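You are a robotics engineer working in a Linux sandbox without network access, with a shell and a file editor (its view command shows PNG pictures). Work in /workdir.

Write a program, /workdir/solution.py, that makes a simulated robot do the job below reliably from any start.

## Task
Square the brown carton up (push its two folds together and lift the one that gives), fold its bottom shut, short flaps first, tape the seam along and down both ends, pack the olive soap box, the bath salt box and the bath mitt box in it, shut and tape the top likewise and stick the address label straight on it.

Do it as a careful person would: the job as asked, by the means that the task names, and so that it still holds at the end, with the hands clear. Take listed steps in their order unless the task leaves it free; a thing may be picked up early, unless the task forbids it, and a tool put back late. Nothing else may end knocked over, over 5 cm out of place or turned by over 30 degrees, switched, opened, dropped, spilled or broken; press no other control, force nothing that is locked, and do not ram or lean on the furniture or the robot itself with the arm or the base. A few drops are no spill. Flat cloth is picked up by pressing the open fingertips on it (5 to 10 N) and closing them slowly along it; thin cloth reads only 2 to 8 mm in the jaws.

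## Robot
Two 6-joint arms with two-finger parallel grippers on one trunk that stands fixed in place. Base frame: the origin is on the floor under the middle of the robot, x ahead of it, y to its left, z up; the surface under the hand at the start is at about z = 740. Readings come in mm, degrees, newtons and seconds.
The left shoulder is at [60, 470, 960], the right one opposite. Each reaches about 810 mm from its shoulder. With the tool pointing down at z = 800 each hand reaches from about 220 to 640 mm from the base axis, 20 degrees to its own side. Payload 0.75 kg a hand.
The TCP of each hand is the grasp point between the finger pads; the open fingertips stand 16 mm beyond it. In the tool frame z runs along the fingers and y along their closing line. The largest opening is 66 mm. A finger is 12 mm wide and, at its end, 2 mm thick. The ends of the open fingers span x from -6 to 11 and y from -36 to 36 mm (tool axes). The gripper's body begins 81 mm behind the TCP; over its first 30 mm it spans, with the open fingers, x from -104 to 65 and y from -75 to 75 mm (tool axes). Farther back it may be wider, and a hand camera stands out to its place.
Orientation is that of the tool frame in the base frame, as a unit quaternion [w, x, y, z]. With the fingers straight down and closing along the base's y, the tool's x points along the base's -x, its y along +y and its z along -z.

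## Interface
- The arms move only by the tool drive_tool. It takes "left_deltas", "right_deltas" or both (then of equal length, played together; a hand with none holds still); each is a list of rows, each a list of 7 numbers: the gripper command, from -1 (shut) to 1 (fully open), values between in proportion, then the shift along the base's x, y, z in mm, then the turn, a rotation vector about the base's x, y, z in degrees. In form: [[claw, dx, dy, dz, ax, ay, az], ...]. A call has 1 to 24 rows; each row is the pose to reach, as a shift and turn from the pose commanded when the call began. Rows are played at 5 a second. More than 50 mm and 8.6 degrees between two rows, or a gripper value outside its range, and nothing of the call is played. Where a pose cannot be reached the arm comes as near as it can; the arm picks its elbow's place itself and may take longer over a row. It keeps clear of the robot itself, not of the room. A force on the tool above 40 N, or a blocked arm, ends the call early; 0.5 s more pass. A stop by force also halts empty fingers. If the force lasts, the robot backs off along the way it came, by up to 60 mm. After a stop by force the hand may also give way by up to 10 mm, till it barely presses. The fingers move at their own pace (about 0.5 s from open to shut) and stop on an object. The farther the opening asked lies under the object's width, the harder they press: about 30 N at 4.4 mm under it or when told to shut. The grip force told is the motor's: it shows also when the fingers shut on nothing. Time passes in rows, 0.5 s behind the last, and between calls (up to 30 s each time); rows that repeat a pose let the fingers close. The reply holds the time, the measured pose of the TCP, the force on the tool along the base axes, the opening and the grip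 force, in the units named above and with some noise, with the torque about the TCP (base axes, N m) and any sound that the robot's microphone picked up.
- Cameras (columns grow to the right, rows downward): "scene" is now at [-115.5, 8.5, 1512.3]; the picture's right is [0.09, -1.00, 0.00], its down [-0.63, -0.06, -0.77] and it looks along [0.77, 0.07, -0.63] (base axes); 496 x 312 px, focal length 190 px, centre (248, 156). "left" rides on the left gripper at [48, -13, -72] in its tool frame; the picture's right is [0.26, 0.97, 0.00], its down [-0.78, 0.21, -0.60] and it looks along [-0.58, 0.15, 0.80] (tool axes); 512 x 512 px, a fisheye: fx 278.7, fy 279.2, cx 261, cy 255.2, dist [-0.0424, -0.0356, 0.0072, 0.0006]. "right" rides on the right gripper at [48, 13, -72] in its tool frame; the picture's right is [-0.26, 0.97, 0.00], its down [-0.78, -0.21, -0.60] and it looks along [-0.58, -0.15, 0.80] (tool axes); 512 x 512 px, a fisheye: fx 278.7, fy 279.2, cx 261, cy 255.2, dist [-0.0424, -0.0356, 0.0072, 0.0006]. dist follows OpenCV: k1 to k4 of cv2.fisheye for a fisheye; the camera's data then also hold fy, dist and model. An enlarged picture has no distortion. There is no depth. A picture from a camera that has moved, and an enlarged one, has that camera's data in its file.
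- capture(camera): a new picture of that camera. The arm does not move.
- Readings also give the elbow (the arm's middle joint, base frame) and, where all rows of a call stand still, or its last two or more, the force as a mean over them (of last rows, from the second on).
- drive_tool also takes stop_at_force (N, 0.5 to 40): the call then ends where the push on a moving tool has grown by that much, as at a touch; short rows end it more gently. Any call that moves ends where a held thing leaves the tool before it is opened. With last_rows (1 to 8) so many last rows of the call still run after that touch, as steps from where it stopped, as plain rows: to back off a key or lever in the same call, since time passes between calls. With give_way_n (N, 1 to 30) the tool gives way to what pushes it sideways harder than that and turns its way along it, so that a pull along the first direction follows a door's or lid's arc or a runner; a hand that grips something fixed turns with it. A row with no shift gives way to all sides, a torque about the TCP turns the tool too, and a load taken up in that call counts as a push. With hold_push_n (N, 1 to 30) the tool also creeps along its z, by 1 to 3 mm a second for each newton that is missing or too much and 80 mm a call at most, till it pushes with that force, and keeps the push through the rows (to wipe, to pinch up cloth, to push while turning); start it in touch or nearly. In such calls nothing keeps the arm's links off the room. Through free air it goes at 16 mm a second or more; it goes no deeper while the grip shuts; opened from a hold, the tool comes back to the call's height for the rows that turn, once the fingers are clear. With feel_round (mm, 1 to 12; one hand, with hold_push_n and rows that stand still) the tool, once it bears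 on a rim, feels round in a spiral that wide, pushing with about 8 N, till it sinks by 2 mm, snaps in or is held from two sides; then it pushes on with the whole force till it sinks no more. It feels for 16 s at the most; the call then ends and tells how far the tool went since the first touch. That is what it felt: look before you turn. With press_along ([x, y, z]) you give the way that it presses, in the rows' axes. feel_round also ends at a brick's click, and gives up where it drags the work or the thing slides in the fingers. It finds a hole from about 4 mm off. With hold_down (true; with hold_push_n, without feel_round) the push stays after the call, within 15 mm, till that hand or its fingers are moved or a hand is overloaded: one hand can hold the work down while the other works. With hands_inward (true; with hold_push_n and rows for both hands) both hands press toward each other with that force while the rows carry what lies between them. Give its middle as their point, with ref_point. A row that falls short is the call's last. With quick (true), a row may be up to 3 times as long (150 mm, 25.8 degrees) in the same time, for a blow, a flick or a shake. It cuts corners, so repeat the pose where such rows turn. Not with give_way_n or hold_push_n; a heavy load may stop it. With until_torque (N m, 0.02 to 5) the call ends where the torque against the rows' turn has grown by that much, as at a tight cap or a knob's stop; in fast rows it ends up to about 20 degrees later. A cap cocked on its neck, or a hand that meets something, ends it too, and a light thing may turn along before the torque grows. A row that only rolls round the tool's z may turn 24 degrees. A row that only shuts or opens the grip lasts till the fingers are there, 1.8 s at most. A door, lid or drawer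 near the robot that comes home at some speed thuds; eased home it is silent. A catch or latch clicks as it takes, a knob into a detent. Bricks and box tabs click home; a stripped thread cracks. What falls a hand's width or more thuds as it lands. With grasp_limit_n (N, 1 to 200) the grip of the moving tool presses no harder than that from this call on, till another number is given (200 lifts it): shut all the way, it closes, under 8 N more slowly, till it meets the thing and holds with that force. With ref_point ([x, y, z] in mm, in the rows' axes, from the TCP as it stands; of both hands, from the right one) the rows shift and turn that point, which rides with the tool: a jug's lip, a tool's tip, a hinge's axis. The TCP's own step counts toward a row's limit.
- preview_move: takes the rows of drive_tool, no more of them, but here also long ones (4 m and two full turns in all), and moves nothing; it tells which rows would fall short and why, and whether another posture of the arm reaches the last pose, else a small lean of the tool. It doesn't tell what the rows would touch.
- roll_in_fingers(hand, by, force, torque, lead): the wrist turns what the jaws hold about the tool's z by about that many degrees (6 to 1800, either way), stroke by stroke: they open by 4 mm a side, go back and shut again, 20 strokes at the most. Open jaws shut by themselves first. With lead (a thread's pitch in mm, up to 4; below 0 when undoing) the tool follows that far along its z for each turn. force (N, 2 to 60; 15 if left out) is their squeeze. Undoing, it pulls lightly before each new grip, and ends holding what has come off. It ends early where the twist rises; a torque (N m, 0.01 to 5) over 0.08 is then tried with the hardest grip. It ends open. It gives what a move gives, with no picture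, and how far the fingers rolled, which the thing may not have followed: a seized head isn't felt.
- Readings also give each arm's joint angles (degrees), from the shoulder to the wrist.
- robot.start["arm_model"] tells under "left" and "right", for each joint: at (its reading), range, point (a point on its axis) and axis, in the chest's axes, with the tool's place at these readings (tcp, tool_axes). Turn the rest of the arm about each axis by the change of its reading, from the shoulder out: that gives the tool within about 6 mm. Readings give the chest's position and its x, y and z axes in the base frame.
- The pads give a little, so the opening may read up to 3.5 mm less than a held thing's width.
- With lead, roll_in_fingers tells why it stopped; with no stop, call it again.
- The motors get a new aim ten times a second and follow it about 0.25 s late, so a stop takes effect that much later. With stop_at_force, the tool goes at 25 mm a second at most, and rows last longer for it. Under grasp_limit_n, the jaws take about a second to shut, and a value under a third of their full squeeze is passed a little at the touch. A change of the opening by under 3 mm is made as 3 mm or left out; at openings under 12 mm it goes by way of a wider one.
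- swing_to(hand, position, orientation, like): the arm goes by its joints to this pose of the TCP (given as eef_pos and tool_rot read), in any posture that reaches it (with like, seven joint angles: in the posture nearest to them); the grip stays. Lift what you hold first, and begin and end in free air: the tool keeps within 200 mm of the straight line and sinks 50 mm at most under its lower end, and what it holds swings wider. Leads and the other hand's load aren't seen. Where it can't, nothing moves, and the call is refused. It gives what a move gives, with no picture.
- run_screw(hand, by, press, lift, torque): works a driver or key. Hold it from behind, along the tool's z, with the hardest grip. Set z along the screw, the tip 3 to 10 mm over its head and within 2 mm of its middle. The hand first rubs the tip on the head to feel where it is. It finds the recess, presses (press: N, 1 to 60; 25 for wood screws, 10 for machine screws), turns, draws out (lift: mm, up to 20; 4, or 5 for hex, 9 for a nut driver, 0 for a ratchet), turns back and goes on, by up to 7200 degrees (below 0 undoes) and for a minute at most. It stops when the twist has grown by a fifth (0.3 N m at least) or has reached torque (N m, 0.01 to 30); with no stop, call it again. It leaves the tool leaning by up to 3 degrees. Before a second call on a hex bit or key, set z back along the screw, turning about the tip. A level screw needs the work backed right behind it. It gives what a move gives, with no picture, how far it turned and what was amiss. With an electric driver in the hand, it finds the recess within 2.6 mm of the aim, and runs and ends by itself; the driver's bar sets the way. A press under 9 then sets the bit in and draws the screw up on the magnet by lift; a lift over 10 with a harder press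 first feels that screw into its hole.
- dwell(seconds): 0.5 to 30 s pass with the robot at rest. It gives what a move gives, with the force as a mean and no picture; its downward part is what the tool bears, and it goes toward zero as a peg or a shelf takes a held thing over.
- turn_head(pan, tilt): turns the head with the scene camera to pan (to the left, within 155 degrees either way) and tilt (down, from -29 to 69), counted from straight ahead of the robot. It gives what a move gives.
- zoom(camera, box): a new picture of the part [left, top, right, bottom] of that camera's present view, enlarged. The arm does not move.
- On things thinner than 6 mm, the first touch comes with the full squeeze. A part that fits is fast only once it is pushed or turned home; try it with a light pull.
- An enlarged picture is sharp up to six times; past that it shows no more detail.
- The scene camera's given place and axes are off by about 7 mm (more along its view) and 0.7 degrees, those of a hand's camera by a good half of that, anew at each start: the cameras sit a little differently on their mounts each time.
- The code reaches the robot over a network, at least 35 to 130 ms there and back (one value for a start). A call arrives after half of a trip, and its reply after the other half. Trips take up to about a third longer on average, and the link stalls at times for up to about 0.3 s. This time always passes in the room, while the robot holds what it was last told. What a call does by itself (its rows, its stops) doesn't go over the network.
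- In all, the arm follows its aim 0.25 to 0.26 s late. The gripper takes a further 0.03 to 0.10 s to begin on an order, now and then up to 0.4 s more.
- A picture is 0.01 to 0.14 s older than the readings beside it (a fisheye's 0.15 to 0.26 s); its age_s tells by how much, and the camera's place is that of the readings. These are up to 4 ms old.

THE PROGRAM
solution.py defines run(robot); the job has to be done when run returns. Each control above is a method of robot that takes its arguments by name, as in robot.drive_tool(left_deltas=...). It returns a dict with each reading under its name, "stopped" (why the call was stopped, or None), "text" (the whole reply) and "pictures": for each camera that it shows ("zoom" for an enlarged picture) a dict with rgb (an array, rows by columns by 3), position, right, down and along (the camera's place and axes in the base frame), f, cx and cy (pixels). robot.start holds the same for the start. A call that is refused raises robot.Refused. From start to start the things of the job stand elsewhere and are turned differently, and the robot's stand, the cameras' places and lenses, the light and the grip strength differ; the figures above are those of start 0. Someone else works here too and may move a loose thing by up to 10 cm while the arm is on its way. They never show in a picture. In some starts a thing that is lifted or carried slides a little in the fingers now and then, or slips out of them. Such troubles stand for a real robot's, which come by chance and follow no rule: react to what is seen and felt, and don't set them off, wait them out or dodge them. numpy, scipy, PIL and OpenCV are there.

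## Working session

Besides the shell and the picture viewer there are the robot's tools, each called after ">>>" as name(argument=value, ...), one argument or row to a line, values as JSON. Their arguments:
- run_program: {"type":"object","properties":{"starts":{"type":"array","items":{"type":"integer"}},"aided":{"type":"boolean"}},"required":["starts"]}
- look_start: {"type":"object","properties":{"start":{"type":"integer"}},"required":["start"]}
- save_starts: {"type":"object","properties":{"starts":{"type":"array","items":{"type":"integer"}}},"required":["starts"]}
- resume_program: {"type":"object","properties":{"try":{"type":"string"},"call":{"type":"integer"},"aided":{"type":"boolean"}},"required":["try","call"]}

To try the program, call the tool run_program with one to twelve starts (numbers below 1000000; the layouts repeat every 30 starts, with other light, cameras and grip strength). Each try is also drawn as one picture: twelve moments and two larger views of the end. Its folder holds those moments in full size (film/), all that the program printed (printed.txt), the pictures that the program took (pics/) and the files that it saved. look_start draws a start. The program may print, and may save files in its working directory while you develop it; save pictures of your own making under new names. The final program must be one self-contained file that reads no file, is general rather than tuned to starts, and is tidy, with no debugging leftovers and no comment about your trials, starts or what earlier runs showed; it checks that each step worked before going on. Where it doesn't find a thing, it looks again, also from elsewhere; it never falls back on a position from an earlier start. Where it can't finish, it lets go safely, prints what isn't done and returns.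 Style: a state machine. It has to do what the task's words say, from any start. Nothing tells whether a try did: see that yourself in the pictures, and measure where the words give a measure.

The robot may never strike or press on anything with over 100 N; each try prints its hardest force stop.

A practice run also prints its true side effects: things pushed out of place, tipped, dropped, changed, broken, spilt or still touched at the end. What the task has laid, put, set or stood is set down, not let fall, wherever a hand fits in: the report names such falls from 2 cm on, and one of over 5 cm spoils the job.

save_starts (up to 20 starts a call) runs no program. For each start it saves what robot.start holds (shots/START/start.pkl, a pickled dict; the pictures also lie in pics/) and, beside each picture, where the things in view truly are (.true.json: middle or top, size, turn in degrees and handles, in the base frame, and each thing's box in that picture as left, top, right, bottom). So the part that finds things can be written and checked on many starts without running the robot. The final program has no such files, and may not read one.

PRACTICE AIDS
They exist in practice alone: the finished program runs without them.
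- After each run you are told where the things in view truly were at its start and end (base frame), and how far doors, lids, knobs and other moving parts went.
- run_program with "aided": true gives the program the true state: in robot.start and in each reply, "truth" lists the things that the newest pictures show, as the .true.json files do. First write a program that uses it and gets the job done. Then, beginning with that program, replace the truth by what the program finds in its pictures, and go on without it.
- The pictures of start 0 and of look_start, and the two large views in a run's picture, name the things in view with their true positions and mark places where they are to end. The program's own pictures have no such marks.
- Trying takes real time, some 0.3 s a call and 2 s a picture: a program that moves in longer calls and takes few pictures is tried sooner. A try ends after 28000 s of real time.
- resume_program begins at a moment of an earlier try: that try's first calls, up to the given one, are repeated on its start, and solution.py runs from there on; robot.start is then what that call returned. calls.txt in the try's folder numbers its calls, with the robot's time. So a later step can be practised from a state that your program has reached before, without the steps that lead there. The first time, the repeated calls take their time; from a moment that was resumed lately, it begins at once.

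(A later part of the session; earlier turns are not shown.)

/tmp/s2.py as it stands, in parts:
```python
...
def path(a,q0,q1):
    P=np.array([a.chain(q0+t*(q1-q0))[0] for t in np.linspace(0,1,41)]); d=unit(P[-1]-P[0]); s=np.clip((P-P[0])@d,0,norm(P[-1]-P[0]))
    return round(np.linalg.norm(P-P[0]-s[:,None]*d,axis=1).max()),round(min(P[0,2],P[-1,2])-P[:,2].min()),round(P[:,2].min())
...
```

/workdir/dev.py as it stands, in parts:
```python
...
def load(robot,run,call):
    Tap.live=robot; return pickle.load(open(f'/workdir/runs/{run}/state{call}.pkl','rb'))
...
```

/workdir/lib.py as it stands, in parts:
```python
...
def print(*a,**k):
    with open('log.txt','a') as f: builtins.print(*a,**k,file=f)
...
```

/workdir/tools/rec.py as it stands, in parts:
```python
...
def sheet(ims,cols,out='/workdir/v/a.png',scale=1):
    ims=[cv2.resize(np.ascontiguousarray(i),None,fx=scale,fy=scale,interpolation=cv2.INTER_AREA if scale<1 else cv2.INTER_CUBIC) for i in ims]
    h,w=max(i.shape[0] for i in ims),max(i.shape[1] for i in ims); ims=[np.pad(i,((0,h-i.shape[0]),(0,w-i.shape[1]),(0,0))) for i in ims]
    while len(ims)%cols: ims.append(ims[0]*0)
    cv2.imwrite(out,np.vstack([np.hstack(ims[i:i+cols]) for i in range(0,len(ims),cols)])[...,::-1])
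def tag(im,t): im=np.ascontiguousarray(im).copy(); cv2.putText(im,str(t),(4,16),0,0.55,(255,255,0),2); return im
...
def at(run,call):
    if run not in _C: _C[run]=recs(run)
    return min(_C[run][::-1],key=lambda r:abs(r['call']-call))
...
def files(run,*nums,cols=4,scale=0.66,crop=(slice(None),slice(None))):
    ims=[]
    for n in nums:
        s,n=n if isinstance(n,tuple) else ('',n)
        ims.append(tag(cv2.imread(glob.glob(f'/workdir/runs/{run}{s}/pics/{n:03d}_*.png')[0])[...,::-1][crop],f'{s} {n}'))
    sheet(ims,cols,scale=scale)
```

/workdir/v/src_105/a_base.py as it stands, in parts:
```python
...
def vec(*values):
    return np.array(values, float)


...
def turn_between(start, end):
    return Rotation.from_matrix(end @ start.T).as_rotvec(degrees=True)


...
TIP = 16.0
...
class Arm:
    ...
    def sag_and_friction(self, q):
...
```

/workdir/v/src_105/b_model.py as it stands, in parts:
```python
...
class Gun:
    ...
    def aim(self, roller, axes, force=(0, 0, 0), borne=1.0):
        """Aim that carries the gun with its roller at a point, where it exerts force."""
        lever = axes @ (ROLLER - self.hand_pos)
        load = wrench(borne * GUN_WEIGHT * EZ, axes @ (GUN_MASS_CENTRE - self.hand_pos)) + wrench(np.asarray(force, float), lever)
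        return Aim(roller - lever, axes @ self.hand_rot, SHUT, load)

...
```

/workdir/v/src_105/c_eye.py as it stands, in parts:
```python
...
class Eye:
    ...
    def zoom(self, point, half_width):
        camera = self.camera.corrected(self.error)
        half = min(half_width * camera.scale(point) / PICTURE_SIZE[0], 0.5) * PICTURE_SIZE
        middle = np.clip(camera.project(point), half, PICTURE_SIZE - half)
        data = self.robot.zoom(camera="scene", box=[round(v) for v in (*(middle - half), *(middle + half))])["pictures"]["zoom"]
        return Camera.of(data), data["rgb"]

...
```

```bash
cd /workdir && grep -n "def \|^class " src/c_eye.py | tr '\n' ';' | sed 's/  */ /g'; echo; sed -n '/    def box(/,/    def is_taped/p' src/c_eye.py | head -150; sed -n '/^class BoxKind/,/^class Gun/p;/^BOXES/,+3p' src/b_model.py | head -60; echo; tail -32 runs/106_start90126/calls.txt | tr '\n' ';'; ls runs/106_start90126/pics | tail -8; tail -32 runs/106_start839212/calls.txt | tr '\n' ';';  ls runs/106_start839212/pics | tail -30 | tr '\n' ' '; sed -n 150,200p dev.py
```

```text
10:def ramp(values, low, high):;14:def region(x_range, y_range, z):;19:class Camera:;27: def of(cls, data):;31: def corrected(self, error):;34: def project(self, points):;38: def on_level(self, pixel, z):;42: def scale(self, point):;47:class Picture:;50: def __init__(self, camera, rgb, table_colour, table_front=100.0):;70: def evidence(self, colour, *unsure):;76: def values(self, image, points):;82: def silhouette(self, shapes):;90: def total(self, image, shapes):;94: def share(self, image, shapes):;97: def blob(self, colour, region, z):;105: def slopes(self):;111: def edge_support(self, faces):;127: def fingertips(self, pos, rot, width, reach):;150:def climb(score, start, steps, levels):;168:def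 fit_carton(picture, prior, flaps=(), wide=False):;173: def carton(x):;177: def slabs(x):;181: def outline_score(x):;184: def edge_score(x):;189: def full_score(x):;208:def fit_box(picture, kind, spot, foot=TABLE + BOARD[2]):;212: def box(x):;215: def score(x):;224:def fit_gun(picture, spot):;228: def gun(x):;232: def parts(x):;236: def score(x):;245:def fit_label(picture, spot):;248: def label(x):;251: def score(x):;270:def grid(xs, ys):;274:class Eye:;277: def __init__(self, rig):;283: def face(self, pan):;295: def zoom(self, point, half_width):;302: def picture(self, camera, rgb):;305: def look(self, point, half_width):;308: def overview(self):;311: def search(self, name, attempt):;322: def sight_hand(self, arm):;325: def note_touch(self, arm, z):;328: def calibrate(self):;332: def pose(x, arm, reading):;335: def residuals(x):;346: def mild(square):;363: def flat_carton(self):;366: def likeliest(self, guesses, *flaps):;368: def attempt():;376: def nearest(self, prior, *flaps):;380: def carton(self, prior, *flaps):;384: def glimpse(self, prior, *flaps):;390: def is_taped(self, top, run, across):;401: def shows_inside(self, carton, kind):;406: def still_shows(self, label):;411: def has_moved(self, gun):;419: def held_gun(self, gun, arm):;426: def covered(image, held, *shapes):;430: def body_score(x):;439: def roller_score(x):;447: def is_raised(self, carton, flap):;456: def find(self, name, colour, place, half_width, fit, least_share):;458: def attempt():;466: def gun(self):;469: def box(self, kind):;473: def label(self, least_share=0.8):;476: def stuck_label(self, place):;479: def lane(self, pin):;
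    def box(x):
        return Box(kind, vec(x[0], x[1], foot + kind.size[2]), x[2])

    def score(x):
        return picture.total(evidence, [box(x).corners]) + 4 * picture.edge_support(box(x).corners[BOX_FACES])

    _, x = max((climb(lambda x: picture.total(evidence, [box(x).corners]), (*spot[:2], yaw), (12, 12, 16), 3) for yaw in range(0, 180, 45)),
               key=lambda fit: fit[0])
    _, x = max((climb(score, x + (0, 0, change), (2, 2, 3), 3) for change in range(-24, 25, 8)), key=lambda fit: fit[0])
    return box(x), picture.share(colours[kind.colour], [box(x).corners])


def fit_gun(picture, spot):
    red = picture.evidence("red", "dark")
    roll = np.maximum(red, picture.evidence("amber", "dark"))

    def gun(x):
        axes = turn(EZ, x[2])
        return Gun(vec(x[0], x[1], GUN_LYING_Z) - axes @ ROLL, axes)

    def parts(x):
        placed = gun(x)
        return [placed.origin + shape @ placed.axes.T for shape in (HANDLE_SHAPE, HUB_SHAPE, ROLL_SHAPE)]

    def score(x):
        handle, hub, tape = parts(x)
        return picture.total(red, [handle, hub]) + picture.total(roll, [tape])

    _, x = max((climb(score, (*spot[:2], yaw), (12, 12, 8), 6) for yaw in (0, -25, 25, -50, 50)), key=lambda fit: fit[0])
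    handle, hub, _ = parts(x)
    return gun(x), min(picture.share(picture.colours["red"], [hub]), 1 + picture.share(np.minimum(red, 0), [handle]))


def fit_label(picture, spot):
    evidence = cv2.morphologyEx(picture.evidence("white"), cv2.MORPH_CLOSE, np.ones((7, 7)))

    def label(x):
        return Label(vec(x[0], x[1], spot[2]), heading(x[2]))

    def score(x):
        return picture.total(evidence, [label(x).corners]) + 4 * picture.edge_support(label(x).corners[None])

    _, x = max((climb(lambda x: picture.total(evidence, [label(x).corners]), (*spot[:2], yaw), (8, 8, 12), 3) for yaw in (0, -45, 45, 90)),
               key=lambda fit: fit[0])
    _, x = climb(score, (*x[:2], wrap(x[2], 180)), (1, 1, 1.5), 3)
    return label(x), picture.share(evidence, [label(x).corners])


# ---------------------------------------------------------------- the eye

HEAD_TILT, HEAD_PANS = 50.0, (0.0, 18.0, -18.0)
CAMERA_SPREAD, OFFSET_SPREAD = vec(0.45, 0.45, 0.45, 4, 4, 7), vec(1.4, 0.3, 0.3, 3, 1.3, 2.7)
WORK_MIDDLE = vec(430, 0, TABLE)
PLAIN_EDGES, LEAST_EDGES = 480.0, 300.0
# The brown side plate of the tape gun passes for tape, and makes the gun seem turned toward it.
OUTLINE_BIAS = vec(0.6, 2, -2)


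def grid(xs, ys):
    return np.stack(np.broadcast_arrays(xs[None], ys[:, None], TABLE), axis=2)


class Eye:
    """Finds things with the head camera, and calibrates that camera and the arms against each other."""

    def __init__(self, rig):
        self.rig, self.robot = rig, rig.robot
        self.camera = self.table_colour = self.pan = None
        self.error, self.front = np.zeros(6), 100.0
        self.sightings, self.touches = [], []

    def face(self, pan):
        if pan == self.pan:
            return
        self.robot.turn_head(pan=pan, tilt=HEAD_TILT)
        data = self.robot.capture(camera="scene")["pictures"]["scene"]
        self.pan, self.camera = pan, Camera.of(data)
        if self.table_colour is None:
            tones = Picture(self.camera, data["rgb"], vec(120, 128, 120))
            samples = tones.values(data["rgb"], grid(np.arange(330, 600, 10), np.arange(-600, 600, 10))).reshape(-1, 3) + 1.0
            greyish = np.abs(np.log(samples[:, ::2] / samples[:, 1:2]) + 0.06).max(axis=1) < 0.15
            self.table_colour = np.median(samples[greyish], axis=0)

    def zoom(self, point, half_width):
        camera = self.camera.corrected(self.error)
        half = min(half_width * camera.scale(point) / PICTURE_SIZE[0], 0.5) * PICTURE_SIZE
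        middle = np.clip(camera.project(point), half, PICTURE_SIZE - half)
        data = self.robot.zoom(camera="scene", box=[round(v) for v in (*(middle - half), *(middle + half))])["pictures"]["zoom"]
        return Camera.of(data), data["rgb"]

    def picture(self, camera, rgb):
        return Picture(camera.corrected(self.error), rgb, self.table_colour, self.front)

    def look(self, point, half_width):
        return self.picture(*self.zoom(point, half_width))

    def overview(self):
        return self.look(WORK_MIDDLE, 760)

    def search(self, name, attempt):
        """The first thing that attempt finds, while the head looks from one side and the other."""
        for pan in HEAD_PANS:
            self.face(pan)
            found = attempt()
            if found is not None:
                return found
        raise Trouble(f"the {name} is not to be seen")

    # ------------------------------------------------------------ calibration

    def sight_hand(self, arm):
        self.sightings.append((arm, arm.reading, arm.width, *self.zoom(arm.pos, 180)))

    def note_touch(self, arm, z):
        self.touches.append((arm, arm.reading, z))

    def calibrate(self):
        """Fit the camera's error and the joints' offsets to the sighted fingertips and the touches of the table."""
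        arms = self.rig.arms

        def pose(x, arm, reading):
            return arm.true_state(reading, x[6:].reshape(2, 6)[arms.index(arm)])[:2]

        def residuals(x):
            misses = []
            for (arm, reading, width, camera, _), (pixels, plainness) in zip(self.sightings, seen):
                pos, rot = pose(x, arm, reading)
                ends = pos + np.array([(0, side * (width / 2 + 1.3), TIP) for side in (-1, 1)]) @ rot.T
                misses.append((camera.corrected(x[:6]).project(ends) - pixels) / camera.scale(pos) * (plainness > 0.3)[:, None])
            heights = [pos[2] + TIP * rot[2, 2] - z for arm, reading, z in self.touches for pos, rot in [pose(x, arm, reading)]]
            misses = np.ravel(misses) / 0.8
            return np.concatenate([np.sign(misses) * np.sqrt(loss(misses ** 2)), heights,
                                   x / np.r_[CAMERA_SPREAD, OFFSET_SPREAD, OFFSET_SPREAD]])

        def mild(square):
            return 2 * np.sqrt(1 + square) - 2

        x = np.concatenate([self.error, *(arm.offset for arm in arms)])
        for reach, loss in ((52, mild), (12, mild), (8, np.log1p))[2 * bool(x.any()):]:
            seen = [self.picture(camera, rgb).fingertips(*pose(x, arm, reading), width, reach)
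                    for arm, reading, width, camera, rgb in self.sightings]
            fit = least_squares(residuals, x)
            x, self.error = fit.x, fit.x[:6]
        for arm, offset in zip(arms, x[6:].reshape(2, 6)):
            arm.set_offset(offset)
        misses = np.linalg.norm(fit.fun[:4 * len(seen)].reshape(-1, 2, 2), axis=2)
        good = (0 < misses) & (misses < 1.7)
        return [int(good[[sighting[0] is arm for sighting in self.sightings]].sum()) for arm in arms]

    # ------------------------------------------------------------ things
class BoxKind:
    """Its length, thickness and height; its place along the carton; the hand's tilts that fit in there."""
    name: str
    colour: str
    size: tuple
    slot: float
    tilts: tuple


BOARD = (180, 220, 8)
BOX_FACES = np.array([(1, 3, 7, 5), (0, 1, 3, 2), (4, 5, 7, 6), (0, 1, 5, 4), (2, 3, 7, 6)])
BOXES = (BoxKind("olive soap box", "green", (85, 36, 56), -2, ((3, 0), (6, 3), (8, 6))),
BOXES = (BoxKind("olive soap box", "green", (85, 36, 56), -2, ((3, 0), (6, 3), (8, 6))),
         BoxKind("bath salt box", "pink", (70, 42, 66), 48, ((3, 10), (5, 15), (8, 20))),
         BoxKind("bath salt box", "pink", (70, 42, 66), 48, ((3, 10), (5, 15), (8, 20))),
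         BoxKind("bath mitt box", "blue", (100, 30, 62), -50, ((3, -10), (3, -5), (3, 0), (8, 0))))
         BoxKind("bath mitt box", "blue", (100, 30, 62), -50, ((3, -10), (3, -5), (3, 0), (8, 0))))



@dataclass
class Box:
    kind: BoxKind
    top: np.ndarray
    yaw: float

    @property
    def corners(self):
        signs = np.array([(i, j, k) for i in (-0.5, 0.5) for j in (-0.5, 0.5) for k in (-1, 0)])
        return self.top + signs * self.kind.size @ turn(EZ, self.yaw).T


LABEL_LENGTH, LABEL_WIDTH, LABEL_PINCH, FEEDER_Z = 90.0, 60.0, 13.0, TABLE + 75


@dataclass
class Label:
    """Along points from the end that is pinched to the other one."""
    middle: np.ndarray
    along: np.ndarray

    @property
    def corners(self):
        across = np.cross(EZ, self.along)
        return np.array([self.middle + (i * LABEL_LENGTH * self.along + j * LABEL_WIDTH * across) / 2
                         for i, j in ((-1, -1), (1, -1), (1, 1), (-1, 1))])

    def pinched(self, grasp):
        pitch, aside, roll = grasp
        rot = tool(bearing(self.along), 90 - pitch, roll)
        return tip_at(self.middle - (LABEL_LENGTH / 2 - LABEL_PINCH) * self.along, turn(rot[:, 1] * np.sign(rot[2, 1]), aside) @ rot)


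GUN_WEIGHT, ROLLER_RADIUS, HANDLE, GUN_TILT, GUN_LYING_Z = 5.0, 12.5, 22.0, 30.0, TABLE + 29
ROLLER, GUN_MASS_CENTRE, GUN_GRASP = vec(137, -51, 0), vec(15, -5, 0), vec(-54, -18, -21)
GUN_NOSE, ROLL, ROLL_RADIUS = vec(144, -58, -29), vec(35, 8, 0), 52.5
ON_NOSE, SWUNG_ASIDE = 80.0, 52.0


def cylinder(middle, radius, half_length):

374 659.9 s drive_tool;375 660.9 s drive_tool;376 661.9 s drive_tool;377 662.9 s drive_tool;378 663.6 s drive_tool;379 665.4 s drive_tool;380 670.8 s drive_tool;381 671.6 s drive_tool;382 674.0 s swing_to;383 674.1 s zoom;384 674.3 s zoom;385 674.4 s zoom;386 676.5 s swing_to;387 677.7 s drive_tool;388 677.8 s zoom;389 677.9 s zoom;390 679.7 s drive_tool;391 680.5 s drive_tool;392 684.4 s drive_tool;393 685.6 s drive_tool;394 687.0 s drive_tool;395 692.4 s drive_tool;396 693.4 s drive_tool;397 693.5 s zoom;398 693.6 s zoom;399 696.0 s drive_tool;400 699.6 s drive_tool;401 700.5 s drive_tool;402 701.4 s drive_tool;403 702.1 s drive_tool;404 702.9 s drive_tool;405 704.1 s drive_tool;434_zoom.json
434_zoom.png
435_zoom.json
435_zoom.png
444_zoom.json
444_zoom.png
445_zoom.json
445_zoom.png
563 925.0 s zoom;564 926.4 s turn_head;565 926.4 s capture;566 926.5 s zoom;567 926.5 s zoom;568 928.1 s turn_head;569 928.1 s capture;570 928.2 s zoom;571 928.2 s zoom;572 929.1 s drive_tool;573 933.2 s drive_tool;574 935.6 s swing_to;575 936.8 s turn_head;576 936.9 s capture;577 936.9 s zoom;578 937.0 s zoom;579 939.7 s swing_to;580 941.8 s drive_tool;581 941.9 s zoom;582 942.0 s zoom;583 943.3 s turn_head;584 943.3 s capture;585 943.4 s zoom;586 943.5 s zoom;587 945.0 s turn_head;588 945.0 s capture;589 945.1 s zoom;590 945.1 s zoom;591 946.0 s drive_tool;592 949.9 s drive_tool;593 952.3 s swing_to;594 953.0 s drive_tool;619_zoom.json 619_zoom.png 621_scene.json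 621_scene.png 622_zoom.json 622_zoom.png 623_zoom.json 623_zoom.png 628_scene.json 628_scene.png 629_zoom.json 629_zoom.png 630_zoom.json 630_zoom.png 633_zoom.json 633_zoom.png 634_zoom.json 634_zoom.png 636_scene.json 636_scene.png 637_zoom.json 637_zoom.png 638_zoom.json 638_zoom.png 640_scene.json 640_scene.png 641_zoom.json 641_zoom.png 642_zoom.json 642_zoom.png def gun_truth(job,tag):
    g,a,e=job.gun,job.right,job.eye; o,G=g.pose(a.pos,a.rot); e.zoom(o+G@vec(60,-20,0),250); t=cur(e.robot,'red tape gun')
    e.keep('held gun',state=tag,origin=o,axes=G,gun=replace(g),pos=a.pos,rot=a.rot,carton=job.carton,width=a.width)
    log(f"  {tag}[{e.robot.n}] t-b{ii(G.T@(vec(*t['centre'])-o))} tilt {t['tilt']} vs {np.degrees(np.arccos(G[2,2])):.0f} foot {t['foot_top_z'][0]} w{a.width:.1f} F{e.robot.last.get('right_finger_force')}")
def drop(job,mode):
    """practice only: open the jaws at a point of the carry"""
    rig,a,at=job.rig,job.right,job.roller_at
    if mode=='home': rig.go(a,job.gun_lifted(),step=20)
    if mode=='mid': rig.go(a,job.gun_lifted().toward(job.gun_ready(),0.5),step=20)
    if mode in('wall','over','near'): job.state='hold_flaps'; job.step()
    if mode=='wall': rig.go(a,at(-42,-55,3),step=12)
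    if mode in('over','near'):
        rig.relax(job.left); rig.shift(job.left,20*EZ-50*job.left.aim.rot[:,2],step=10); job.park(job.left); rig.go(a,at(-30,85,0),at(SEAM-60,85,-20),step=12)
    if mode=='near': rig.go(a,at(SEAM+60,60,0),step=12)
    with suppress(Trouble): rig.grip(a,OPEN); rig.wait(1)
    with suppress(Trouble): rig.grip(a,SHUT)
    job.state='recover'
def after(job,until=None,loud=(),most=5):
    tap=job.rig.robot
    while True:
        pickle.dump(job,open(f'state{tap.n}.pkl','wb')); log(f'== {job.state} @{tap.n}')
        if job.state is None or job.state==until or (job.state=='recover' and sum(n for k,n in job.tries.items() if k[0]=='recover')>=most): break
        tap.loud=job.state in loud or loud=='all'
        try: job.step()
        except Exception as e:
            log('!!',repr(e),[f'{f.name}:{f.lineno}' for f in traceback.extract_tb(e.__traceback__)][2:]); break
def fallen(job):
    e=job.eye; e.zoom(WORK_MIDDLE,760); t=cur(e.robot,'red tape gun'); e.keep('fallen wide',carton=job.carton,lane=job.lane); log('  fallen',t)
    if t: e.zoom(vec(*t['centre']),270); e.keep('fallen',carton=job.carton,lane=job.lane)
```

```bash
cd /workdir && sed -n 376,410p src/c_eye.py; sed -n 456,479p src/c_eye.py; sed -n 50,104p src/c_eye.py; cat tools/ed.py tools/seg.sh tools/dryall.sh | cut -c1-260; python3 - <<'E'
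import sys; sys.path.insert(0,'/workdir/tools')
from rec import *
files('106_start',('839212',629),('839212',630),('839212',634),('839212',638),('839212',642),('90126',445),cols=3,scale=0.85)
E
```

```text
    def nearest(self, prior, *flaps):
        self.face(0)
        return fit_carton(self.look(prior.middle, 300), prior, flaps)

    def carton(self, prior, *flaps):
        carton, edges = self.nearest(prior, *flaps)
        return carton if edges > PLAIN_EDGES and norm(carton.middle - prior.middle) < 40 else self.likeliest([prior], *flaps)

    def glimpse(self, prior, *flaps):
        """The carton while the hands hide much of it; prior, if too little of it shows."""
        carton, edges = self.nearest(prior, *flaps)
        print("  glimpse", round(edges))
        return carton if edges > LEAST_EDGES and carton.is_near(prior, 35, 14) else prior

    def is_taped(self, top, run, across):
        """Whether the seam, and the wall under its last end, are warmer in colour than the card on either side."""
        seam = top + np.arange(-90, 91, 15)[:, None] * run
        wall = top + SEAM / 2 * run - vec(12, 22, 32)[:, None] * EZ
        picture = self.look(top, 260)
        points = np.vstack([seam, wall])[:, None] + vec(-12, 12, -48, -40, 40, 48)[:, None] * across
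        warmth = picture.values(cv2.GaussianBlur(picture.warmth, (0, 0), 1), points)
        contrast = warmth[:, :2].min(axis=1) - np.median(warmth[:, 2:], axis=1)
        print("  tape", np.round(100 * contrast).astype(int).tolist())
        return contrast[:len(seam)].min() > 0.2 and contrast[len(seam):].min() > 0.04

    def shows_inside(self, carton, kind):
        picture = self.look(carton.middle, 300)
        inside = np.array([carton.point(u * LENGTH / 2, v * HEIGHT / 2, w * WIDTH) for u in (-1, 1) for v in (0, 1) for w in (0, 1)])
        return picture.total(picture.colours[kind.colour], [inside]) > 300 * picture.camera.scale(carton.middle) ** 2

    def still_shows(self, label):
        picture = self.look(label.middle, 180)
        print("  white", picture.share(picture.colours["white"], [label.corners]))
        return picture.share(picture.colours["white"], [label.corners]) > 0.3

    def find(self, name, colour, place, half_width, fit, least_share):
        """A thing that shows as a patch of colour in a region: where that lies, then the thing's shape fitted to it."""
        def attempt():
            spot = self.overview().blob(colour, place, place[0, 2])
            if spot is not None:
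                thing, share = fit(self.look(spot, half_width), spot)
                return thing if share > least_share else None

        return self.search(name, attempt)

    def gun(self):
        return self.find("tape gun", "red", region((230, 720), (-560, 20), GUN_LYING_Z), 270, fit_gun, 0.55)

    def box(self, kind):
        return self.find(kind.name, kind.colour, region((200, 780), (40, 700), TABLE + 45), 190,
                         lambda picture, spot: fit_box(picture, kind, spot), 0.3)

    def label(self, least_share=0.8):
        return self.find("label", "white", region((250, 600), (-700, -250), FEEDER_Z), 180, fit_label, least_share)

    def stuck_label(self, place):
        return self.find("label", "white", outline(place.middle, 0, (260, 260)), 180, fit_label, 0.8)

    def lane(self, pin):
    def __init__(self, camera, rgb, table_colour, table_front=100.0):
        self.camera = camera
        self.tone = np.log((rgb + 4.0) / (table_colour + 4)).astype(np.float32)
        red, blue = self.tone[..., 0] - self.tone[..., 1], self.tone[..., 2] - self.tone[..., 1]
        self.light = self.tone.max(axis=2)
        self.warmth = red - blue
        grey = 1 - ramp(np.maximum(np.abs(red - 0.03), np.abs(blue - 0.03)), 0.12, 0.2)
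        self.colours = {
            "card": ramp(red, 0.08, 0.18) * ramp(-blue, 0.09, 0.19) * ramp(red, 1.1, 0.9),
            "red": ramp(red, 0.6, 0.8) * ramp(blue, -0.36, -0.24),
            "amber": ramp(red, 0.25, 0.4) * ramp(-blue, 0.33, 0.45),
            "green": ramp(-red, 0.15, 0.3) * ramp(-blue, 0.12, 0.27),
            "pink": ramp(red, 0.18, 0.3) * ramp(blue, -0.08, 0.04) * ramp(red, 0.95, 0.8),
            "blue": ramp(blue - red, 0.3, 0.5) * ramp(blue, 0.15, 0.3),
            "white": grey * ramp(self.tone.min(axis=2) + 0.1 * ramp(red, 0, 0.08), 0.16, 0.3),
            "table": grey * ramp(red, 0.07, 0.04) * ramp(self.light, -0.8, -0.6) * ramp(self.light, 0.35, 0.25)}
        floor = self.silhouette([region((0, table_front + 10), (-900, 900), TABLE)])
        self.colours["card"] *= 1 - floor
        self.colours["dark"] = np.maximum((1 - self.colours["card"]) * ramp(self.light, -0.4, -0.55), floor)

    def evidence(self, colour, *unsure):
        """From 1 where the colour shows to -1 where another one does; 0 on those that may hide it."""
        own = self.colours[colour]
        hidden = np.clip(sum((self.colours[name] for name in unsure), np.zeros_like(own)), 0, 1)
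        return own - (1 - own) * (1 - hidden)

    def values(self, image, points):
        """What an image of this picture's size holds where points show; 0 outside it."""
        pixels = self.camera.project(points).astype(np.float32)
        found = cv2.remap(image, pixels.reshape(-1, pixels.shape[-2], 2), None, cv2.INTER_LINEAR)
        return found.reshape(points.shape[:-1] + image.shape[2:])

    def silhouette(self, shapes):
        """Mask of the convex shapes, each given by its corners."""
        mask = np.zeros(self.light.shape, np.uint8)
        for shape in shapes:
            pixels = np.round(16 * self.camera.project(shape)).astype(np.int32)
            cv2.fillConvexPoly(mask, cv2.convexHull(pixels), 1, shift=4)
        return mask

    def total(self, image, shapes):
        mask = self.silhouette(shapes)
        return cv2.mean(image, mask)[0] * cv2.countNonZero(mask)

    def share(self, image, shapes):
        return cv2.mean(image, self.silhouette(shapes))[0]

    def blob(self, colour, region, z):
        """Middle of the largest patch of a colour that lies in a region, if it is at the height z; or None."""
        mask = (self.colours[colour] > 0.5) * self.silhouette([region])
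        count, _, stats, middles = cv2.connectedComponentsWithStats(cv2.morphologyEx(mask, cv2.MORPH_CLOSE, np.ones((3, 3))))
        areas = stats[1:, cv2.CC_STAT_AREA] / self.camera.scale(region.mean(axis=0)) ** 2
        return self.camera.on_level(middles[1 + areas.argmax()], z) if count > 1 and areas.max() > 500 else None

    @cached_property
def sub(f,*pairs):
    f='/workdir/'+f; s=open(f).read()
    for a,b in pairs:
        if isinstance(a,tuple): i=s.index(a[0]); s=s[:i]+b+s[s.index(a[1],i):]; continue
        assert s.count(a)==1,(s.count(a),a)
        s=s.replace(a,b)
    open(f,'w').write(s)
#!/bin/bash
# seg.sh RUN_startS from to : log between two calls
awk -v a=$2 -v b=$3 '/^== /{n=substr($3,2)+0; f=(n>=a&&n<b)} f' /workdir/runs/$1/log.txt | sed -E 's/ uz=-?0 vz=-?90//; s/ T\((-?0,){3}-?0\)//; s/ B\(90,90,90,90\)//; s/([0-9]\.[0-9])[0-9]{3,}/\1/g; s/drive //' | awk '/^  glimpse/{printf "%s", "  e" $2; next} 
#!/bin/bash
cd /workdir; OMP_NUM_THREADS=1 python3 tools/dry2.py $(seq 0 14) > /tmp/d1 & OMP_NUM_THREADS=1 python3 tools/dry2.py $(seq 15 29) > /tmp/d2; wait; cat /tmp/d1 /tmp/d2 | sed 's/== None @[0-9]*//' | cut -c1-400
```

View /workdir/v/a.png

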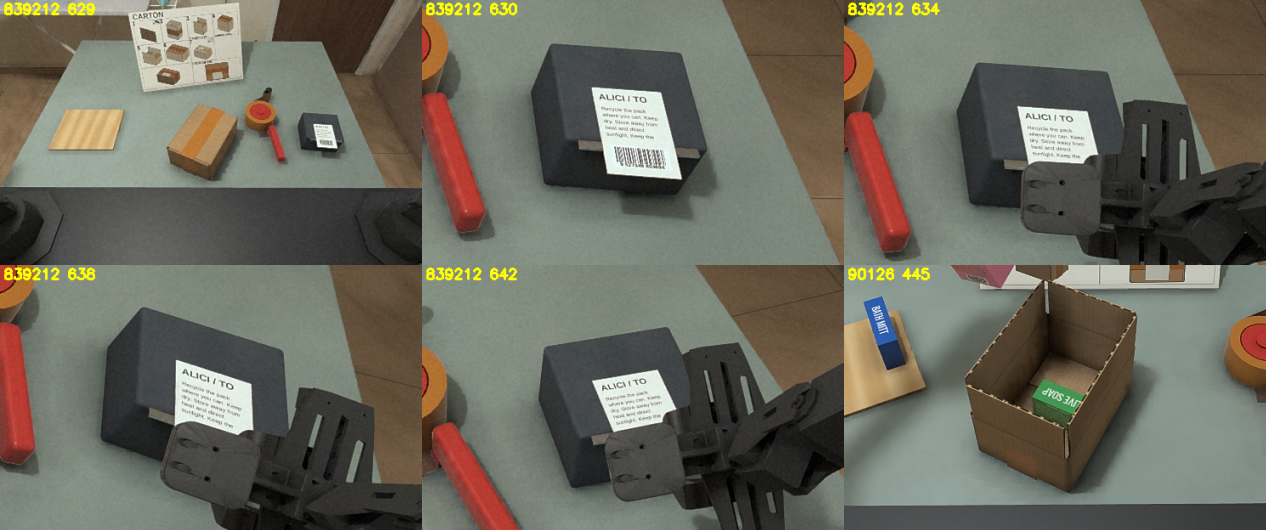

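```bash
cd /workdir && cat > solution.py <<'E'
import numpy as np
def run(robot):
    s=robot.start
    for k in s:
        if k.startswith('left_'): print(k,s[k])
    print(s['text'][:300])
    r=robot.zoom(camera='scene',box=[200,95,310,165])
    for t in r.get('truth') or []:
        if 'box' in t['name']: print({k:t[k] for k in t if k in('name','centre','yaw','tilt','foot_top_z')})
    robot.capture(camera='left')
    r=robot.dwell(seconds=1); print(r['left_force'],r['left_torque'],r['left_width'])
E
cat runs/106_start90126/pics/445_zoom.json | head -c 600
```

```text
{"position": [-124.7, 0.1, 1495.9], "right": [0.0002, -1.0, 0.0], "down": [-0.7659, -0.0002, -0.643], "along": [0.643, 0.0001, -0.7659], "f": 712.4, "cx": 267.1, "cy": 89.2, "age_s": 0.128}
```

>>> resume_program(
  try="106_start90126",
  call=405,
  aided=true,
)

```text
start 90126: the program ran to its end; ended at 706 s after 3 calls; force stops 3, the hardest at 44 N; side effects: parcel salt is still touched; parcel front bottom is still touched; picture: runs/107_start90126/film.png
truly, at the start (base frame, mm): brown carton middle [372.0, 64.0, 742.0], turned -96.0 degrees; olive soap box middle [434.0, 440.0, 776.0], turned -156.0 degrees; brown carton inside top [330.0, 68.0, 813.0], turned -96.0 degrees; bath salt box middle [430.0, 353.0, 781.0], turned -156.0 degrees; bath mitt box middle [494.0, 296.0, 779.0], turned -156.0 degrees; address label middle [432.0, -455.0, 815.0], turned -90.0 degrees; brown carton back wall middle [358.0, -75.0, 751.0], turned to 178.0 degrees (shut 90.0, open 0.0); brown carton back bottom flap middle [275.0, -67.0, 751.0], turned to 0.0 degrees (shut 90.0, open 0.0); brown carton back top flap middle [442.0, -83.0, 751.0], turned to 0.0 degrees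 (shut 90.0, open 0.0); brown carton left wall middle [375.0, 94.0, 748.0], turned to 2.0 degrees (shut 90.0, open 0.0); brown carton front bottom flap middle [288.0, 72.0, 742.0], turned to 0.0 degrees (shut 90.0, open 0.0); brown carton left bottom flap middle [295.0, 102.0, 748.0], turned to 0.0 degrees (shut 90.0, open 0.0); brown carton front top flap middle [455.0, 56.0, 742.0], turned to 0.0 degrees (shut 90.0, open 0.0); brown carton left top flap middle [454.0, 87.0, 748.0], turned to 0.0 degrees (shut 90.0, open 0.0); red tape gun middle [420.0, -310.0, 769.0], turned 0.0 degrees; gift board middle [448.0, 361.0, 744.0], turned -156.0 degrees
truly, at the end (base frame, mm): brown carton middle [448.0, -32.0, 858.0], turned 68.0 degrees; olive soap box middle [364.0, 18.0, 768.0], turned 51.0 degrees; brown carton inside top [382.0, -5.0, 900.0], turned 68.0 degrees; bath salt box middle [418.0, -23.0, 859.0], turned 65.0 degrees; bath mitt box middle [494.0, 296.0, 779.0], turned -156.0 degrees; address label middle [432.0, -455.0, 815.0], turned -90.0 degrees; brown carton front bottom flap middle [448.0, -31.0, 942.0], turned to 0.8 degrees (shut 90.0, open 0.0); brown carton left bottom flap middle [358.0, -67.0, 917.0], turned to 65.7 degrees (shut 90.0, open 0.0); brown carton right bottom flap middle [406.0, 60.0, 905.0], turned to 84.6 degrees (shut 90.0, open 0.0); brown carton left wall middle [345.0, -96.0, 858.0], turned to 87.3 degrees (shut 90.0, open 0.0); brown carton back wall middle [318.0, 28.0, 858.0], turned to 92.7 degrees (shut 90.0, open 0.0); brown carton front top flap middle [442.0, -29.0, 775.0], turned to 11.1 degrees (shut 90.0, open 0.0); brown carton right wall middle [421.0, 93.0, 858.0], turned to 87.3 degrees (shut 90.0, open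 0.0); brown carton back bottom flap middle [289.0, 39.0, 925.0], turned to -58.0 degrees (shut 90.0, open 0.0); brown carton left top flap middle [345.0, -95.0, 778.0], turned to 2.2 degrees (shut 90.0, open 0.0); brown carton back top flap middle [297.0, 36.0, 782.0], turned to -38.0 degrees (shut 90.0, open 0.0)
truly, parts that move: brown carton back wall turns from 90 (shut) to 0 (open) degrees: 178 at the start, 45 to 178 on the way, 92.7 at the end; brown carton back bottom flap turns from 90 (shut) to 0 (open) degrees: 0 at the start, -111 to 0.6 on the way, -58 at the end; brown carton back top flap turns from 90 (shut) to 0 (open) degrees: 0 at the start, -74 to 7.2 on the way, -38 at the end; brown carton left wall turns from 90 (shut) to 0 (open) degrees: 2 at the start, 2 to 135 on the way, 87.3 at the end; brown carton front bottom flap turns from 90 (shut) to 0 (open) degrees: 0 at the start, -17 to 10.5 on the way, 0.8 at the end; brown carton left bottom flap turns from 90 (shut) to 0 (open) degrees: 0 at the start, 0 to 121.1 on the way, 65.7 at the end; brown carton front top flap turns from 90 (shut) to 0 (open) degrees: 0 at the start, -1 to 11.1 on the way, 11.1 at the end; brown carton left top flap turns from 90 (shut) to 0 (open) degrees: 0 at the start, -0.8 to 15.6 on the way, 2.2 at the end
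left_eef_pos [406.1, -27.0, 893.2]
left_tool_rot [0.132, 0.853, 0.503, 0.045]
left_force [2.0, 0.6, 19.9]
left_torque [-0.01, -0.36, 0.25]
left_width 41.4
left_finger_force 9.7
left_joint angles [56.6, 45.5, 0.0, 52.7, -4.8, 66.6, -61.1]
left_elbow [201.0, 257.0, 1128.1]
time_s: 704.2
left_eef_pos: [406.1, -27.0, 893.2]
left_tool_rot: [0.132, 0.853, 0.503, 0.045]
left_force: [2.0, 0.6, 19.9]
left_torque: [-0.01, -0.36, 0.25]
left_width: 41.4
left_finger_force: 9.7
left_joint angles: [56.6, 45.5, 0.0, 52.7, -4.8, 66.6, -61.1]
left_elbow: [201.0, 257.0, 1128.1]
right_
{'name': 'olive soap box', 'centre': [364.0, 18.0, 768.0], 'yaw': 51.0, 'tilt': 0, 'foot_top_z': [740.0, 796.0]}
{'name': 'bath salt box', 'centre': [417.0, -23.0, 860.0], 'yaw': 66.0, 'tilt': 15, 'foot_top_z': [821.0, 898.0]}
{'name': 'bath mitt box', 'centre': [494.0, 296.0, 779.0], 'yaw': -156.0, 'tilt': 0, 'foot_top_z': [748.0, 810.0]}
[2.7, 1.2, 20.5] [-0.02, -0.47, 0.23] 41.4
```

```bash
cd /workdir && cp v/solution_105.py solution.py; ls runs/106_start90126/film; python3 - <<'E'
import cv2,glob,numpy as np
fs=sorted(glob.glob('/workdir/runs/106_start90126/film/*.png'))
for f in fs[-4:]: print(f,cv2.imread(f).shape)
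ims=[cv2.imread(f) for f in fs if 'end' not in f][-2:]
h,w=ims[0].shape[:2]
o=[cv2.resize(i[int(.3*h):int(.75*h),int(.33*w):int(.66*w)],(640,545),interpolation=cv2.INTER_CUBIC) for i in ims]
o=[(255*(i/255.)**0.6).astype(np.uint8) for i in o]
cv2.imwrite('/workdir/v/a.png',np.hstack(o))
E
grep -h -A3 "set down" runs/{096,098,103}_start*/log.txt | grep "set down" | awk '{printf "%.0f/%.0f ", $3,$4}'; echo; grep -B12 -A22 "has not come to stand" runs/103_start241230/log.txt | cut -c1-200
```

```text
00_0s.png
01_21s.png
02_67s.png
03_91s.png
04_118s.png
05_150s.png
06_210s.png
07_264s.png
08_355s.png
09_444s.png
10_617s.png
11_704s.png
/workdir/runs/106_start90126/film/08_355s.png (400, 640, 3)
/workdir/runs/106_start90126/film/09_444s.png (400, 640, 3)
/workdir/runs/106_start90126/film/10_617s.png (400, 640, 3)
/workdir/runs/106_start90126/film/11_704s.png (400, 640, 3)
-6/36 4/41 10/29 -7/36 0/42 10/29 -5/36 5/41 10/29 -5/36 5/42 16/29 -2/36 3/41 17/29 -5/36 7/41 12/29 -6/36 6/41 11/29 -4/36 6/42 10/29 -4/36 1/42 9/29 6/36 5/42 9/29 -8/36 3/42 11/29 -5/36 5/42 11/29 -5/36 2/42 9/29 -5/36 23/41 10/29 -4/36 7/41 10/29 -5/36 6/42 10/29 -2/36 44/42 6/42 10/29 -2/36 5/41 11/29 -5/36 7/42 10/29 -6/36 5/41 10/29 -4/36 4/41 11/29 7/36 5/42 12/29 -2/36 6/42 12/29 -5/36 5/41 10/29 -4/36 7/41 12/29 
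  box[388] slot,w (4,-22) [744.0, 800.0] yaw 0 tilt 0
  look[390] mid(360,40,790) u-27 uz=0 vz=90 th=90 B(90,90,90,90) T(0,0,0,0)  err(65,133,0) yaw1 tilt90
== place_carton @390
== take_box @390
  salt box[392] (450,558) 113 err(-4,5) 2
  salt box[396] (450,559) 111 err(-4,6) 0
== set_box_in @403
  glimpse 791
  glim[404] mid(360,39,790) u-26 uz=0 vz=90 th=90 B(90,90,90,90) T(0,0,0,0)  ERR(0,4,-1) yaw-178 th2 
  conf[405] mid(360,39,790) u-26 uz=0 vz=90 th=90 B(90,90,90,90) T(0,0,0,0)  ERR(0,4,-1) yaw-178 th2 
  box[414] slot,w (54,-25) [788.0, 861.0] yaw -1 tilt 10
  set down 43.87123418636406 41.6
!! set box in: the bath salt box has not come to stand in the carton
== recover @414
== review_packing @422
  wide[424] mid(362,38,790) u-26 uz=0 vz=90 th=90 B(90,90,90,90) T(0,0,0,0)  err(66,131,0) yaw2 tilt90
== place_carton @426
== take_box @426
  salt box[428] (451,559) 112 err(-4,6) 0
  salt box[432] (451,559) 113 err(-4,6) 1
== set_box_in @438
  glimpse 756
  glim[439] mid(359,38,790) u-27 uz=0 vz=90 th=90 B(90,90,90,90) T(0,0,0,0)  ERR(1,2,-1) yaw-55 th2 
  conf[440] mid(359,38,790) u-27 uz=0 vz=90 th=90 B(90,90,90,90) T(0,0,0,0)  ERR(1,2,-1) yaw-55 th1 
  box[451] slot,w (59,-30) [751.0, 825.0] yaw 0 tilt 11
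  set down 5.9048410936089795 41.6
  box[455] slot,w (65,-30) [747.0, 813.0] yaw -1 tilt 0
  look[457] mid(363,38,790) u-27 uz=0 vz=90 th=90 B(90,90,90,90) T(0,0,0,0)  err(67,132,0) yaw1 tilt90
== place_carton @457
== take_box @457
  mitt box[459] (391,497) 112 err(-3,5) 0
  mitt box[463] (391,497) 113 err(-3,5) 2
== set_box_in @468
  glimpse 740
  glim[469] mid(362,39,790) u-27 uz=0 vz=90 th=90 B(90,90,90,90) T(0,0,0,0)  ERR(4,3,-1) yaw-55 th1 
```

View /workdir/v/a.png

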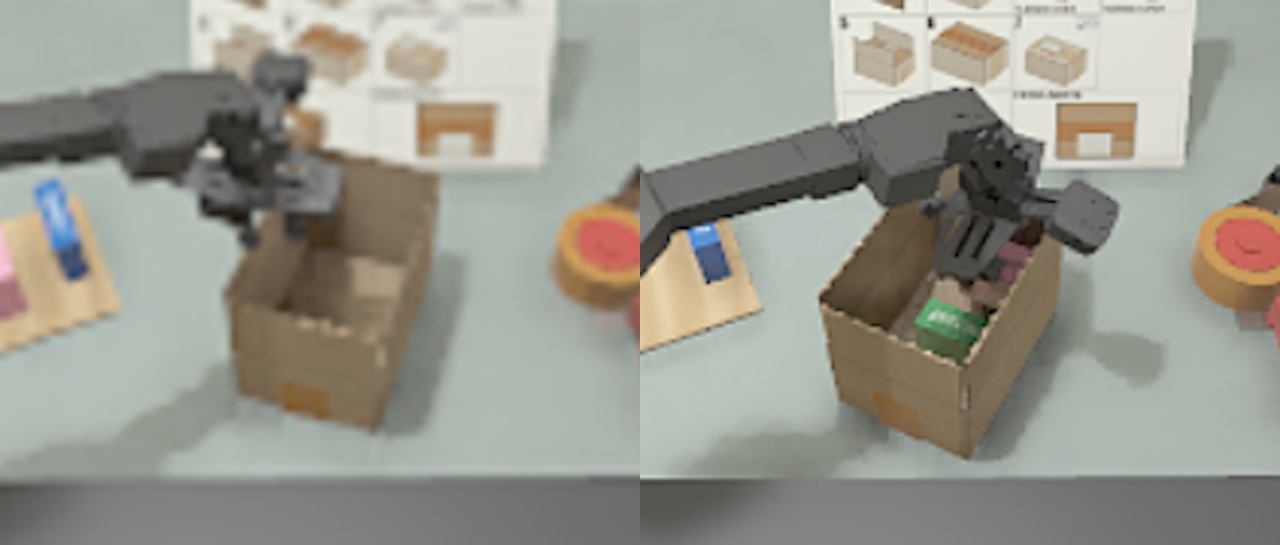

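```bash
cd /workdir && grep -l "set down 2[0-9]" runs/*/log.txt; grep -h -B1 -A1 "set down 2[0-9]" runs/{09,10}*/log.txt | cut -c1-160; python3 - <<'E'
import sys,pickle,glob,re; sys.path.insert(0,'/workdir')
from dev import *
import builtins; print=builtins.print
j=pickle.load(open('runs/103_start241230/state414.pkl','rb')); a=j.left
print('lag',a.lag,'tip',a.tip,'aim tip',a.aim.pos+TIP*a.aim.rot[:,2],'trim',a.trim,'drag',a.drag,'q',a.joints,'planned',a.planned,'cmd',a.commanded)
np.set_printoptions(precision=2)
print('cmd-q',a.commanded-a.joints,'sag/fric',a.sag_and_friction(a.planned),j.rig.robot.last)
top,run,across=j.seam
for n,p in (('tip',a.tip),('aim',a.aim.pos+TIP*a.aim.rot[:,2])): d=p-top; print(n,-d@run,d@across,d[2])
print('rot err',turn_between(a.aim.rot,a.rot))
for p in ((48,-13,-72),(-104,0,-81),(0,75,-81),(0,-75,-81)): d=a.pos+a.rot@vec(*p)-top; print(p,np.round([-d@run,d@across,d[2]]))
r=[]
E
sed -n 405,416p runs/103_start241230/calls.txt | tr '\n' ';'; sed -n 440,453p runs/103_start241230/calls.txt | tr '\n' ';'; python3 - <<'E'
import sys; sys.path.insert(0,'/workdir/tools')
from rec import *
ims=[tag((255*(at('103_start241230',c)['rgb']/255.)**0.6).astype(np.uint8),c) for c in (414,451)]
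sheet(ims,2,scale=1.25)
E
```

```text
runs/098_start661026/log.txt
  box[405] slot,w (51,-28) [769.0, 842.0] yaw 0 tilt 11
  set down 22.855742037086202 41.4
  box[409] slot,w (51,-28) [747.0, 813.0] yaw 0 tilt 0
lag [-1.  -0.8 -6.4] tip [393.1  -4.  843.9] aim tip [392.1  -4.6 837.5] trim [-0.  -0.6 -0.2 -0.1  0.2  0.2] drag [-0.8  1.   1.   0.5 -1.  -0.2] q [ 56.1  44.2  60.9  -2.6  64.4 -59.3] planned [ 56.2  44.8  60.9  -2.6  64.2 -59.3] cmd [ 56.1  43.5  60.6  -2.6  64.2 -59.1]
cmd-q [ 0.01 -0.71 -0.3  -0.05 -0.25  0.2 ] sag/fric (array([ 0.  ,  1.39,  0.41, -0.05,  0.05, -0.05]), array([0.12, 0.85, 0.38, 0.14, 0.21, 0.13])) {}
tip 48.67170294834314 -23.945279248933403 4.371234186364063
aim 48.00000000000001 -24.999999999999986 -2.0
rot err [-0.39 -0.1   0.19]
(48, -13, -72) [20. 29. 86.]
(-104, 0, -81) [  31. -122.  106.]
(0, 75, -81) [105. -18. 113.]
(0, -75, -81) [-42. -19.  86.]
405 674.2 s zoom;406 676.6 s drive_tool;407 677.4 s drive_tool;408 680.8 s drive_tool;409 681.5 s drive_tool;410 682.3 s drive_tool;411 683.1 s drive_tool;412 683.8 s drive_tool;413 684.8 s drive_tool;414 684.9 s zoom;415 690.3 s drive_tool;416 695.7 s drive_tool;440 729.8 s zoom;441 732.2 s drive_tool;442 733.1 s drive_tool;443 736.5 s drive_tool;444 737.4 s drive_tool;445 738.4 s drive_tool;446 739.4 s drive_tool;447 740.3 s drive_tool;448 741.3 s drive_tool;449 742.3 s drive_tool;450 743.2 s drive_tool;451 743.3 s zoom;452 744.1 s drive_tool;453 746.7 s drive_tool;
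```

View /workdir/v/a.png

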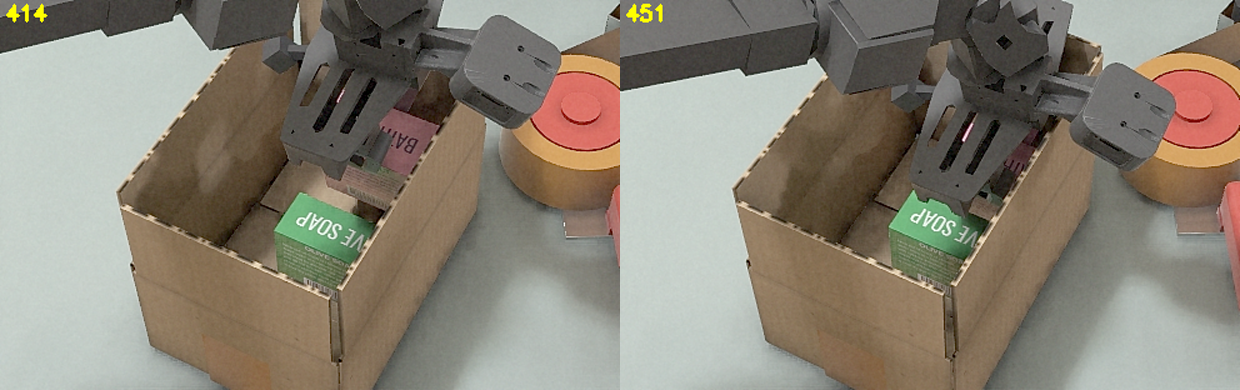

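```bash
cd /workdir && cat runs/{093,095,096,098,103}_start*/log.txt | grep '^!!' | sed -E 's/[0-9.]+/N/g' | cut -c1-130 | sort | uniq -c | sort -rn | head -24; echo; cat runs/{097,101}_start*/printed.txt | sed -E 's/[0-9.]+/N/g' | cut -c1-130 | sort | uniq -c | sort -rn | head; sed -n 411,418p src/c_eye.py; grep -n -A4 "^def outline" src/*.py | cut -c1-170; python3 - <<'E'
import re
for s in ('105_start929274','105_start973460','105_start209993'):
    L=[l.split() for l in open(f'/workdir/runs/{s}/calls.txt')]
    print(s,' '.join(f"{l[3][0]}{int(float(l[1]))}" for l in L if l[3] in('dwell','turn_head')), '| swings', ' '.join(str(int(float(l[1]))) for l in L if l[3]=='swing_to' and float(l[1])>70))
E
```

```text
      6 !! raise flap: the work is out of the left arm's reach
      5 !! take gun: the tape gun has slipped in the jaws
      4 !! take gun: the tape gun is not to be seen
      2 !! take box: a move was stopped (stopped in row N (left hand): the held thing left the tool; the commanded pose is now the measure
      2 !! return gun: a move was stopped (out of reach)
      1 !! set box in: the bath salt box has not come to stand in the carton
      1 !! return gun: a move was stopped (stopped in row N (right hand): the held thing left the tool; the commanded pose is now the meas
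      1 !! Not done: tape the top, stick the label on
      1 !! Not done: tape the top
      1 !! Not done: tape the bottom, pack the olive soap box, pack the bath salt box, pack the bath mitt box, fold the top shut, tape the
      1 !! Not done: tape the bottom

      4 take gun: the tape gun is not to be seen
      4 check tape: the carton is not to be seen
      2 take box: a move was stopped (stopped in row N (left hand): the held thing left the tool; the commanded pose is now the measured o
      2 Not done: tape the bottom, pack the olive soap box, pack the bath salt box, pack the bath mitt box, fold the top shut, tape the to
      1 tape first end: a move was stopped (stopped in row N (right hand): the held thing left the tool; the commanded pose is now the mea
    def has_moved(self, gun):
        """Whether the red of the gun shows beside where it was found. The hand above it may hide the rest."""
        picture = self.look(gun.origin, 270)
        scale = picture.camera.scale(gun.origin)
        own = picture.silhouette([gun.origin + shape @ gun.axes.T for shape in (HANDLE_SHAPE, NECK_SHAPE, HUB_SHAPE)])
        red = cv2.morphologyEx(picture.colours["red"], cv2.MORPH_OPEN, np.ones((3, 3)))
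        return red[cv2.distanceTransform(1 - own, cv2.DIST_L2, 3) > 6 * scale].sum() > 140 * scale ** 2

src/b_model.py:195:def outline(middle, yaw, size):
src/b_model.py-196-    """Points round a level rectangle."""
src/b_model.py-197-    steps = np.linspace(-0.5, 0.5, 15)
src/b_model.py-198-    edges = np.array([point for end in (-0.5, 0.5) for step in steps for point in ((end, step), (step, end))])
src/b_model.py-199-    return middle + (edges * size[:2]) @ turn(EZ, yaw)[:, :2].T
105_start929274 t5 d303 d414 d782 | swings 73 83 97 100 103 113 140 143 146 156 176 178 182 191 228 230 233 249 252 261 318 321 324 344 347 350 372 391 393 419 421 425 444 545 548 553 556 584 587 590 631 633 672 674 714 718 720 743 760 763 787 790 793 813 920 922 926 945 1050 1053 1056 1075 1175 1177 1182 1195 1203 1215 1220 1223 1236
105_start973460 t6 d296 d404 d788 | swings 73 82 95 98 101 110 136 138 141 151 171 173 177 186 221 223 226 242 245 254 311 313 316 336 339 342 364 381 384 410 412 415 434 539 541 547 550 577 580 583 597 599 640 643 680 682 721 724 726 748 766 769 793 795 798 817 923 926 929 948 1051 1053 1057 1071 1079 1092 1096 1099 1112
105_start209993 t6 d280 d394 d792 | swings 78 88 101 103 106 117 145 147 151 162 201 204 207 224 228 238 295 297 300 321 325 327 350 371 374 400 402 406 425 530 533 538 542 570 573 576 591 594 638 640 680 683 724 728 730 754 771 773 798 801 804 823 928 930 934 969 982 985 988 1002
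```

```bash
cd /workdir && python3 - <<'E'
import sys; sys.path.insert(0,'/workdir/tools')
from rec import *
ims=[]
for s,lo,hi in (('105_start929274',0,9999),):
    fs=sorted(glob.glob(f'/workdir/runs/{s}/pics/*_zoom.png'))[26:]
    fs=fs[::max(1,len(fs)//56)][:64]
    ims+=[tag(cv2.resize(cv2.imread(f)[...,::-1],(198,125),interpolation=cv2.INTER_AREA),f[-12:-9]) for f in fs]
    print(len(fs),fs[-1])
sheet(ims,8)
E
```

```text
64 /workdir/runs/105_start929274/pics/776_zoom.png
```

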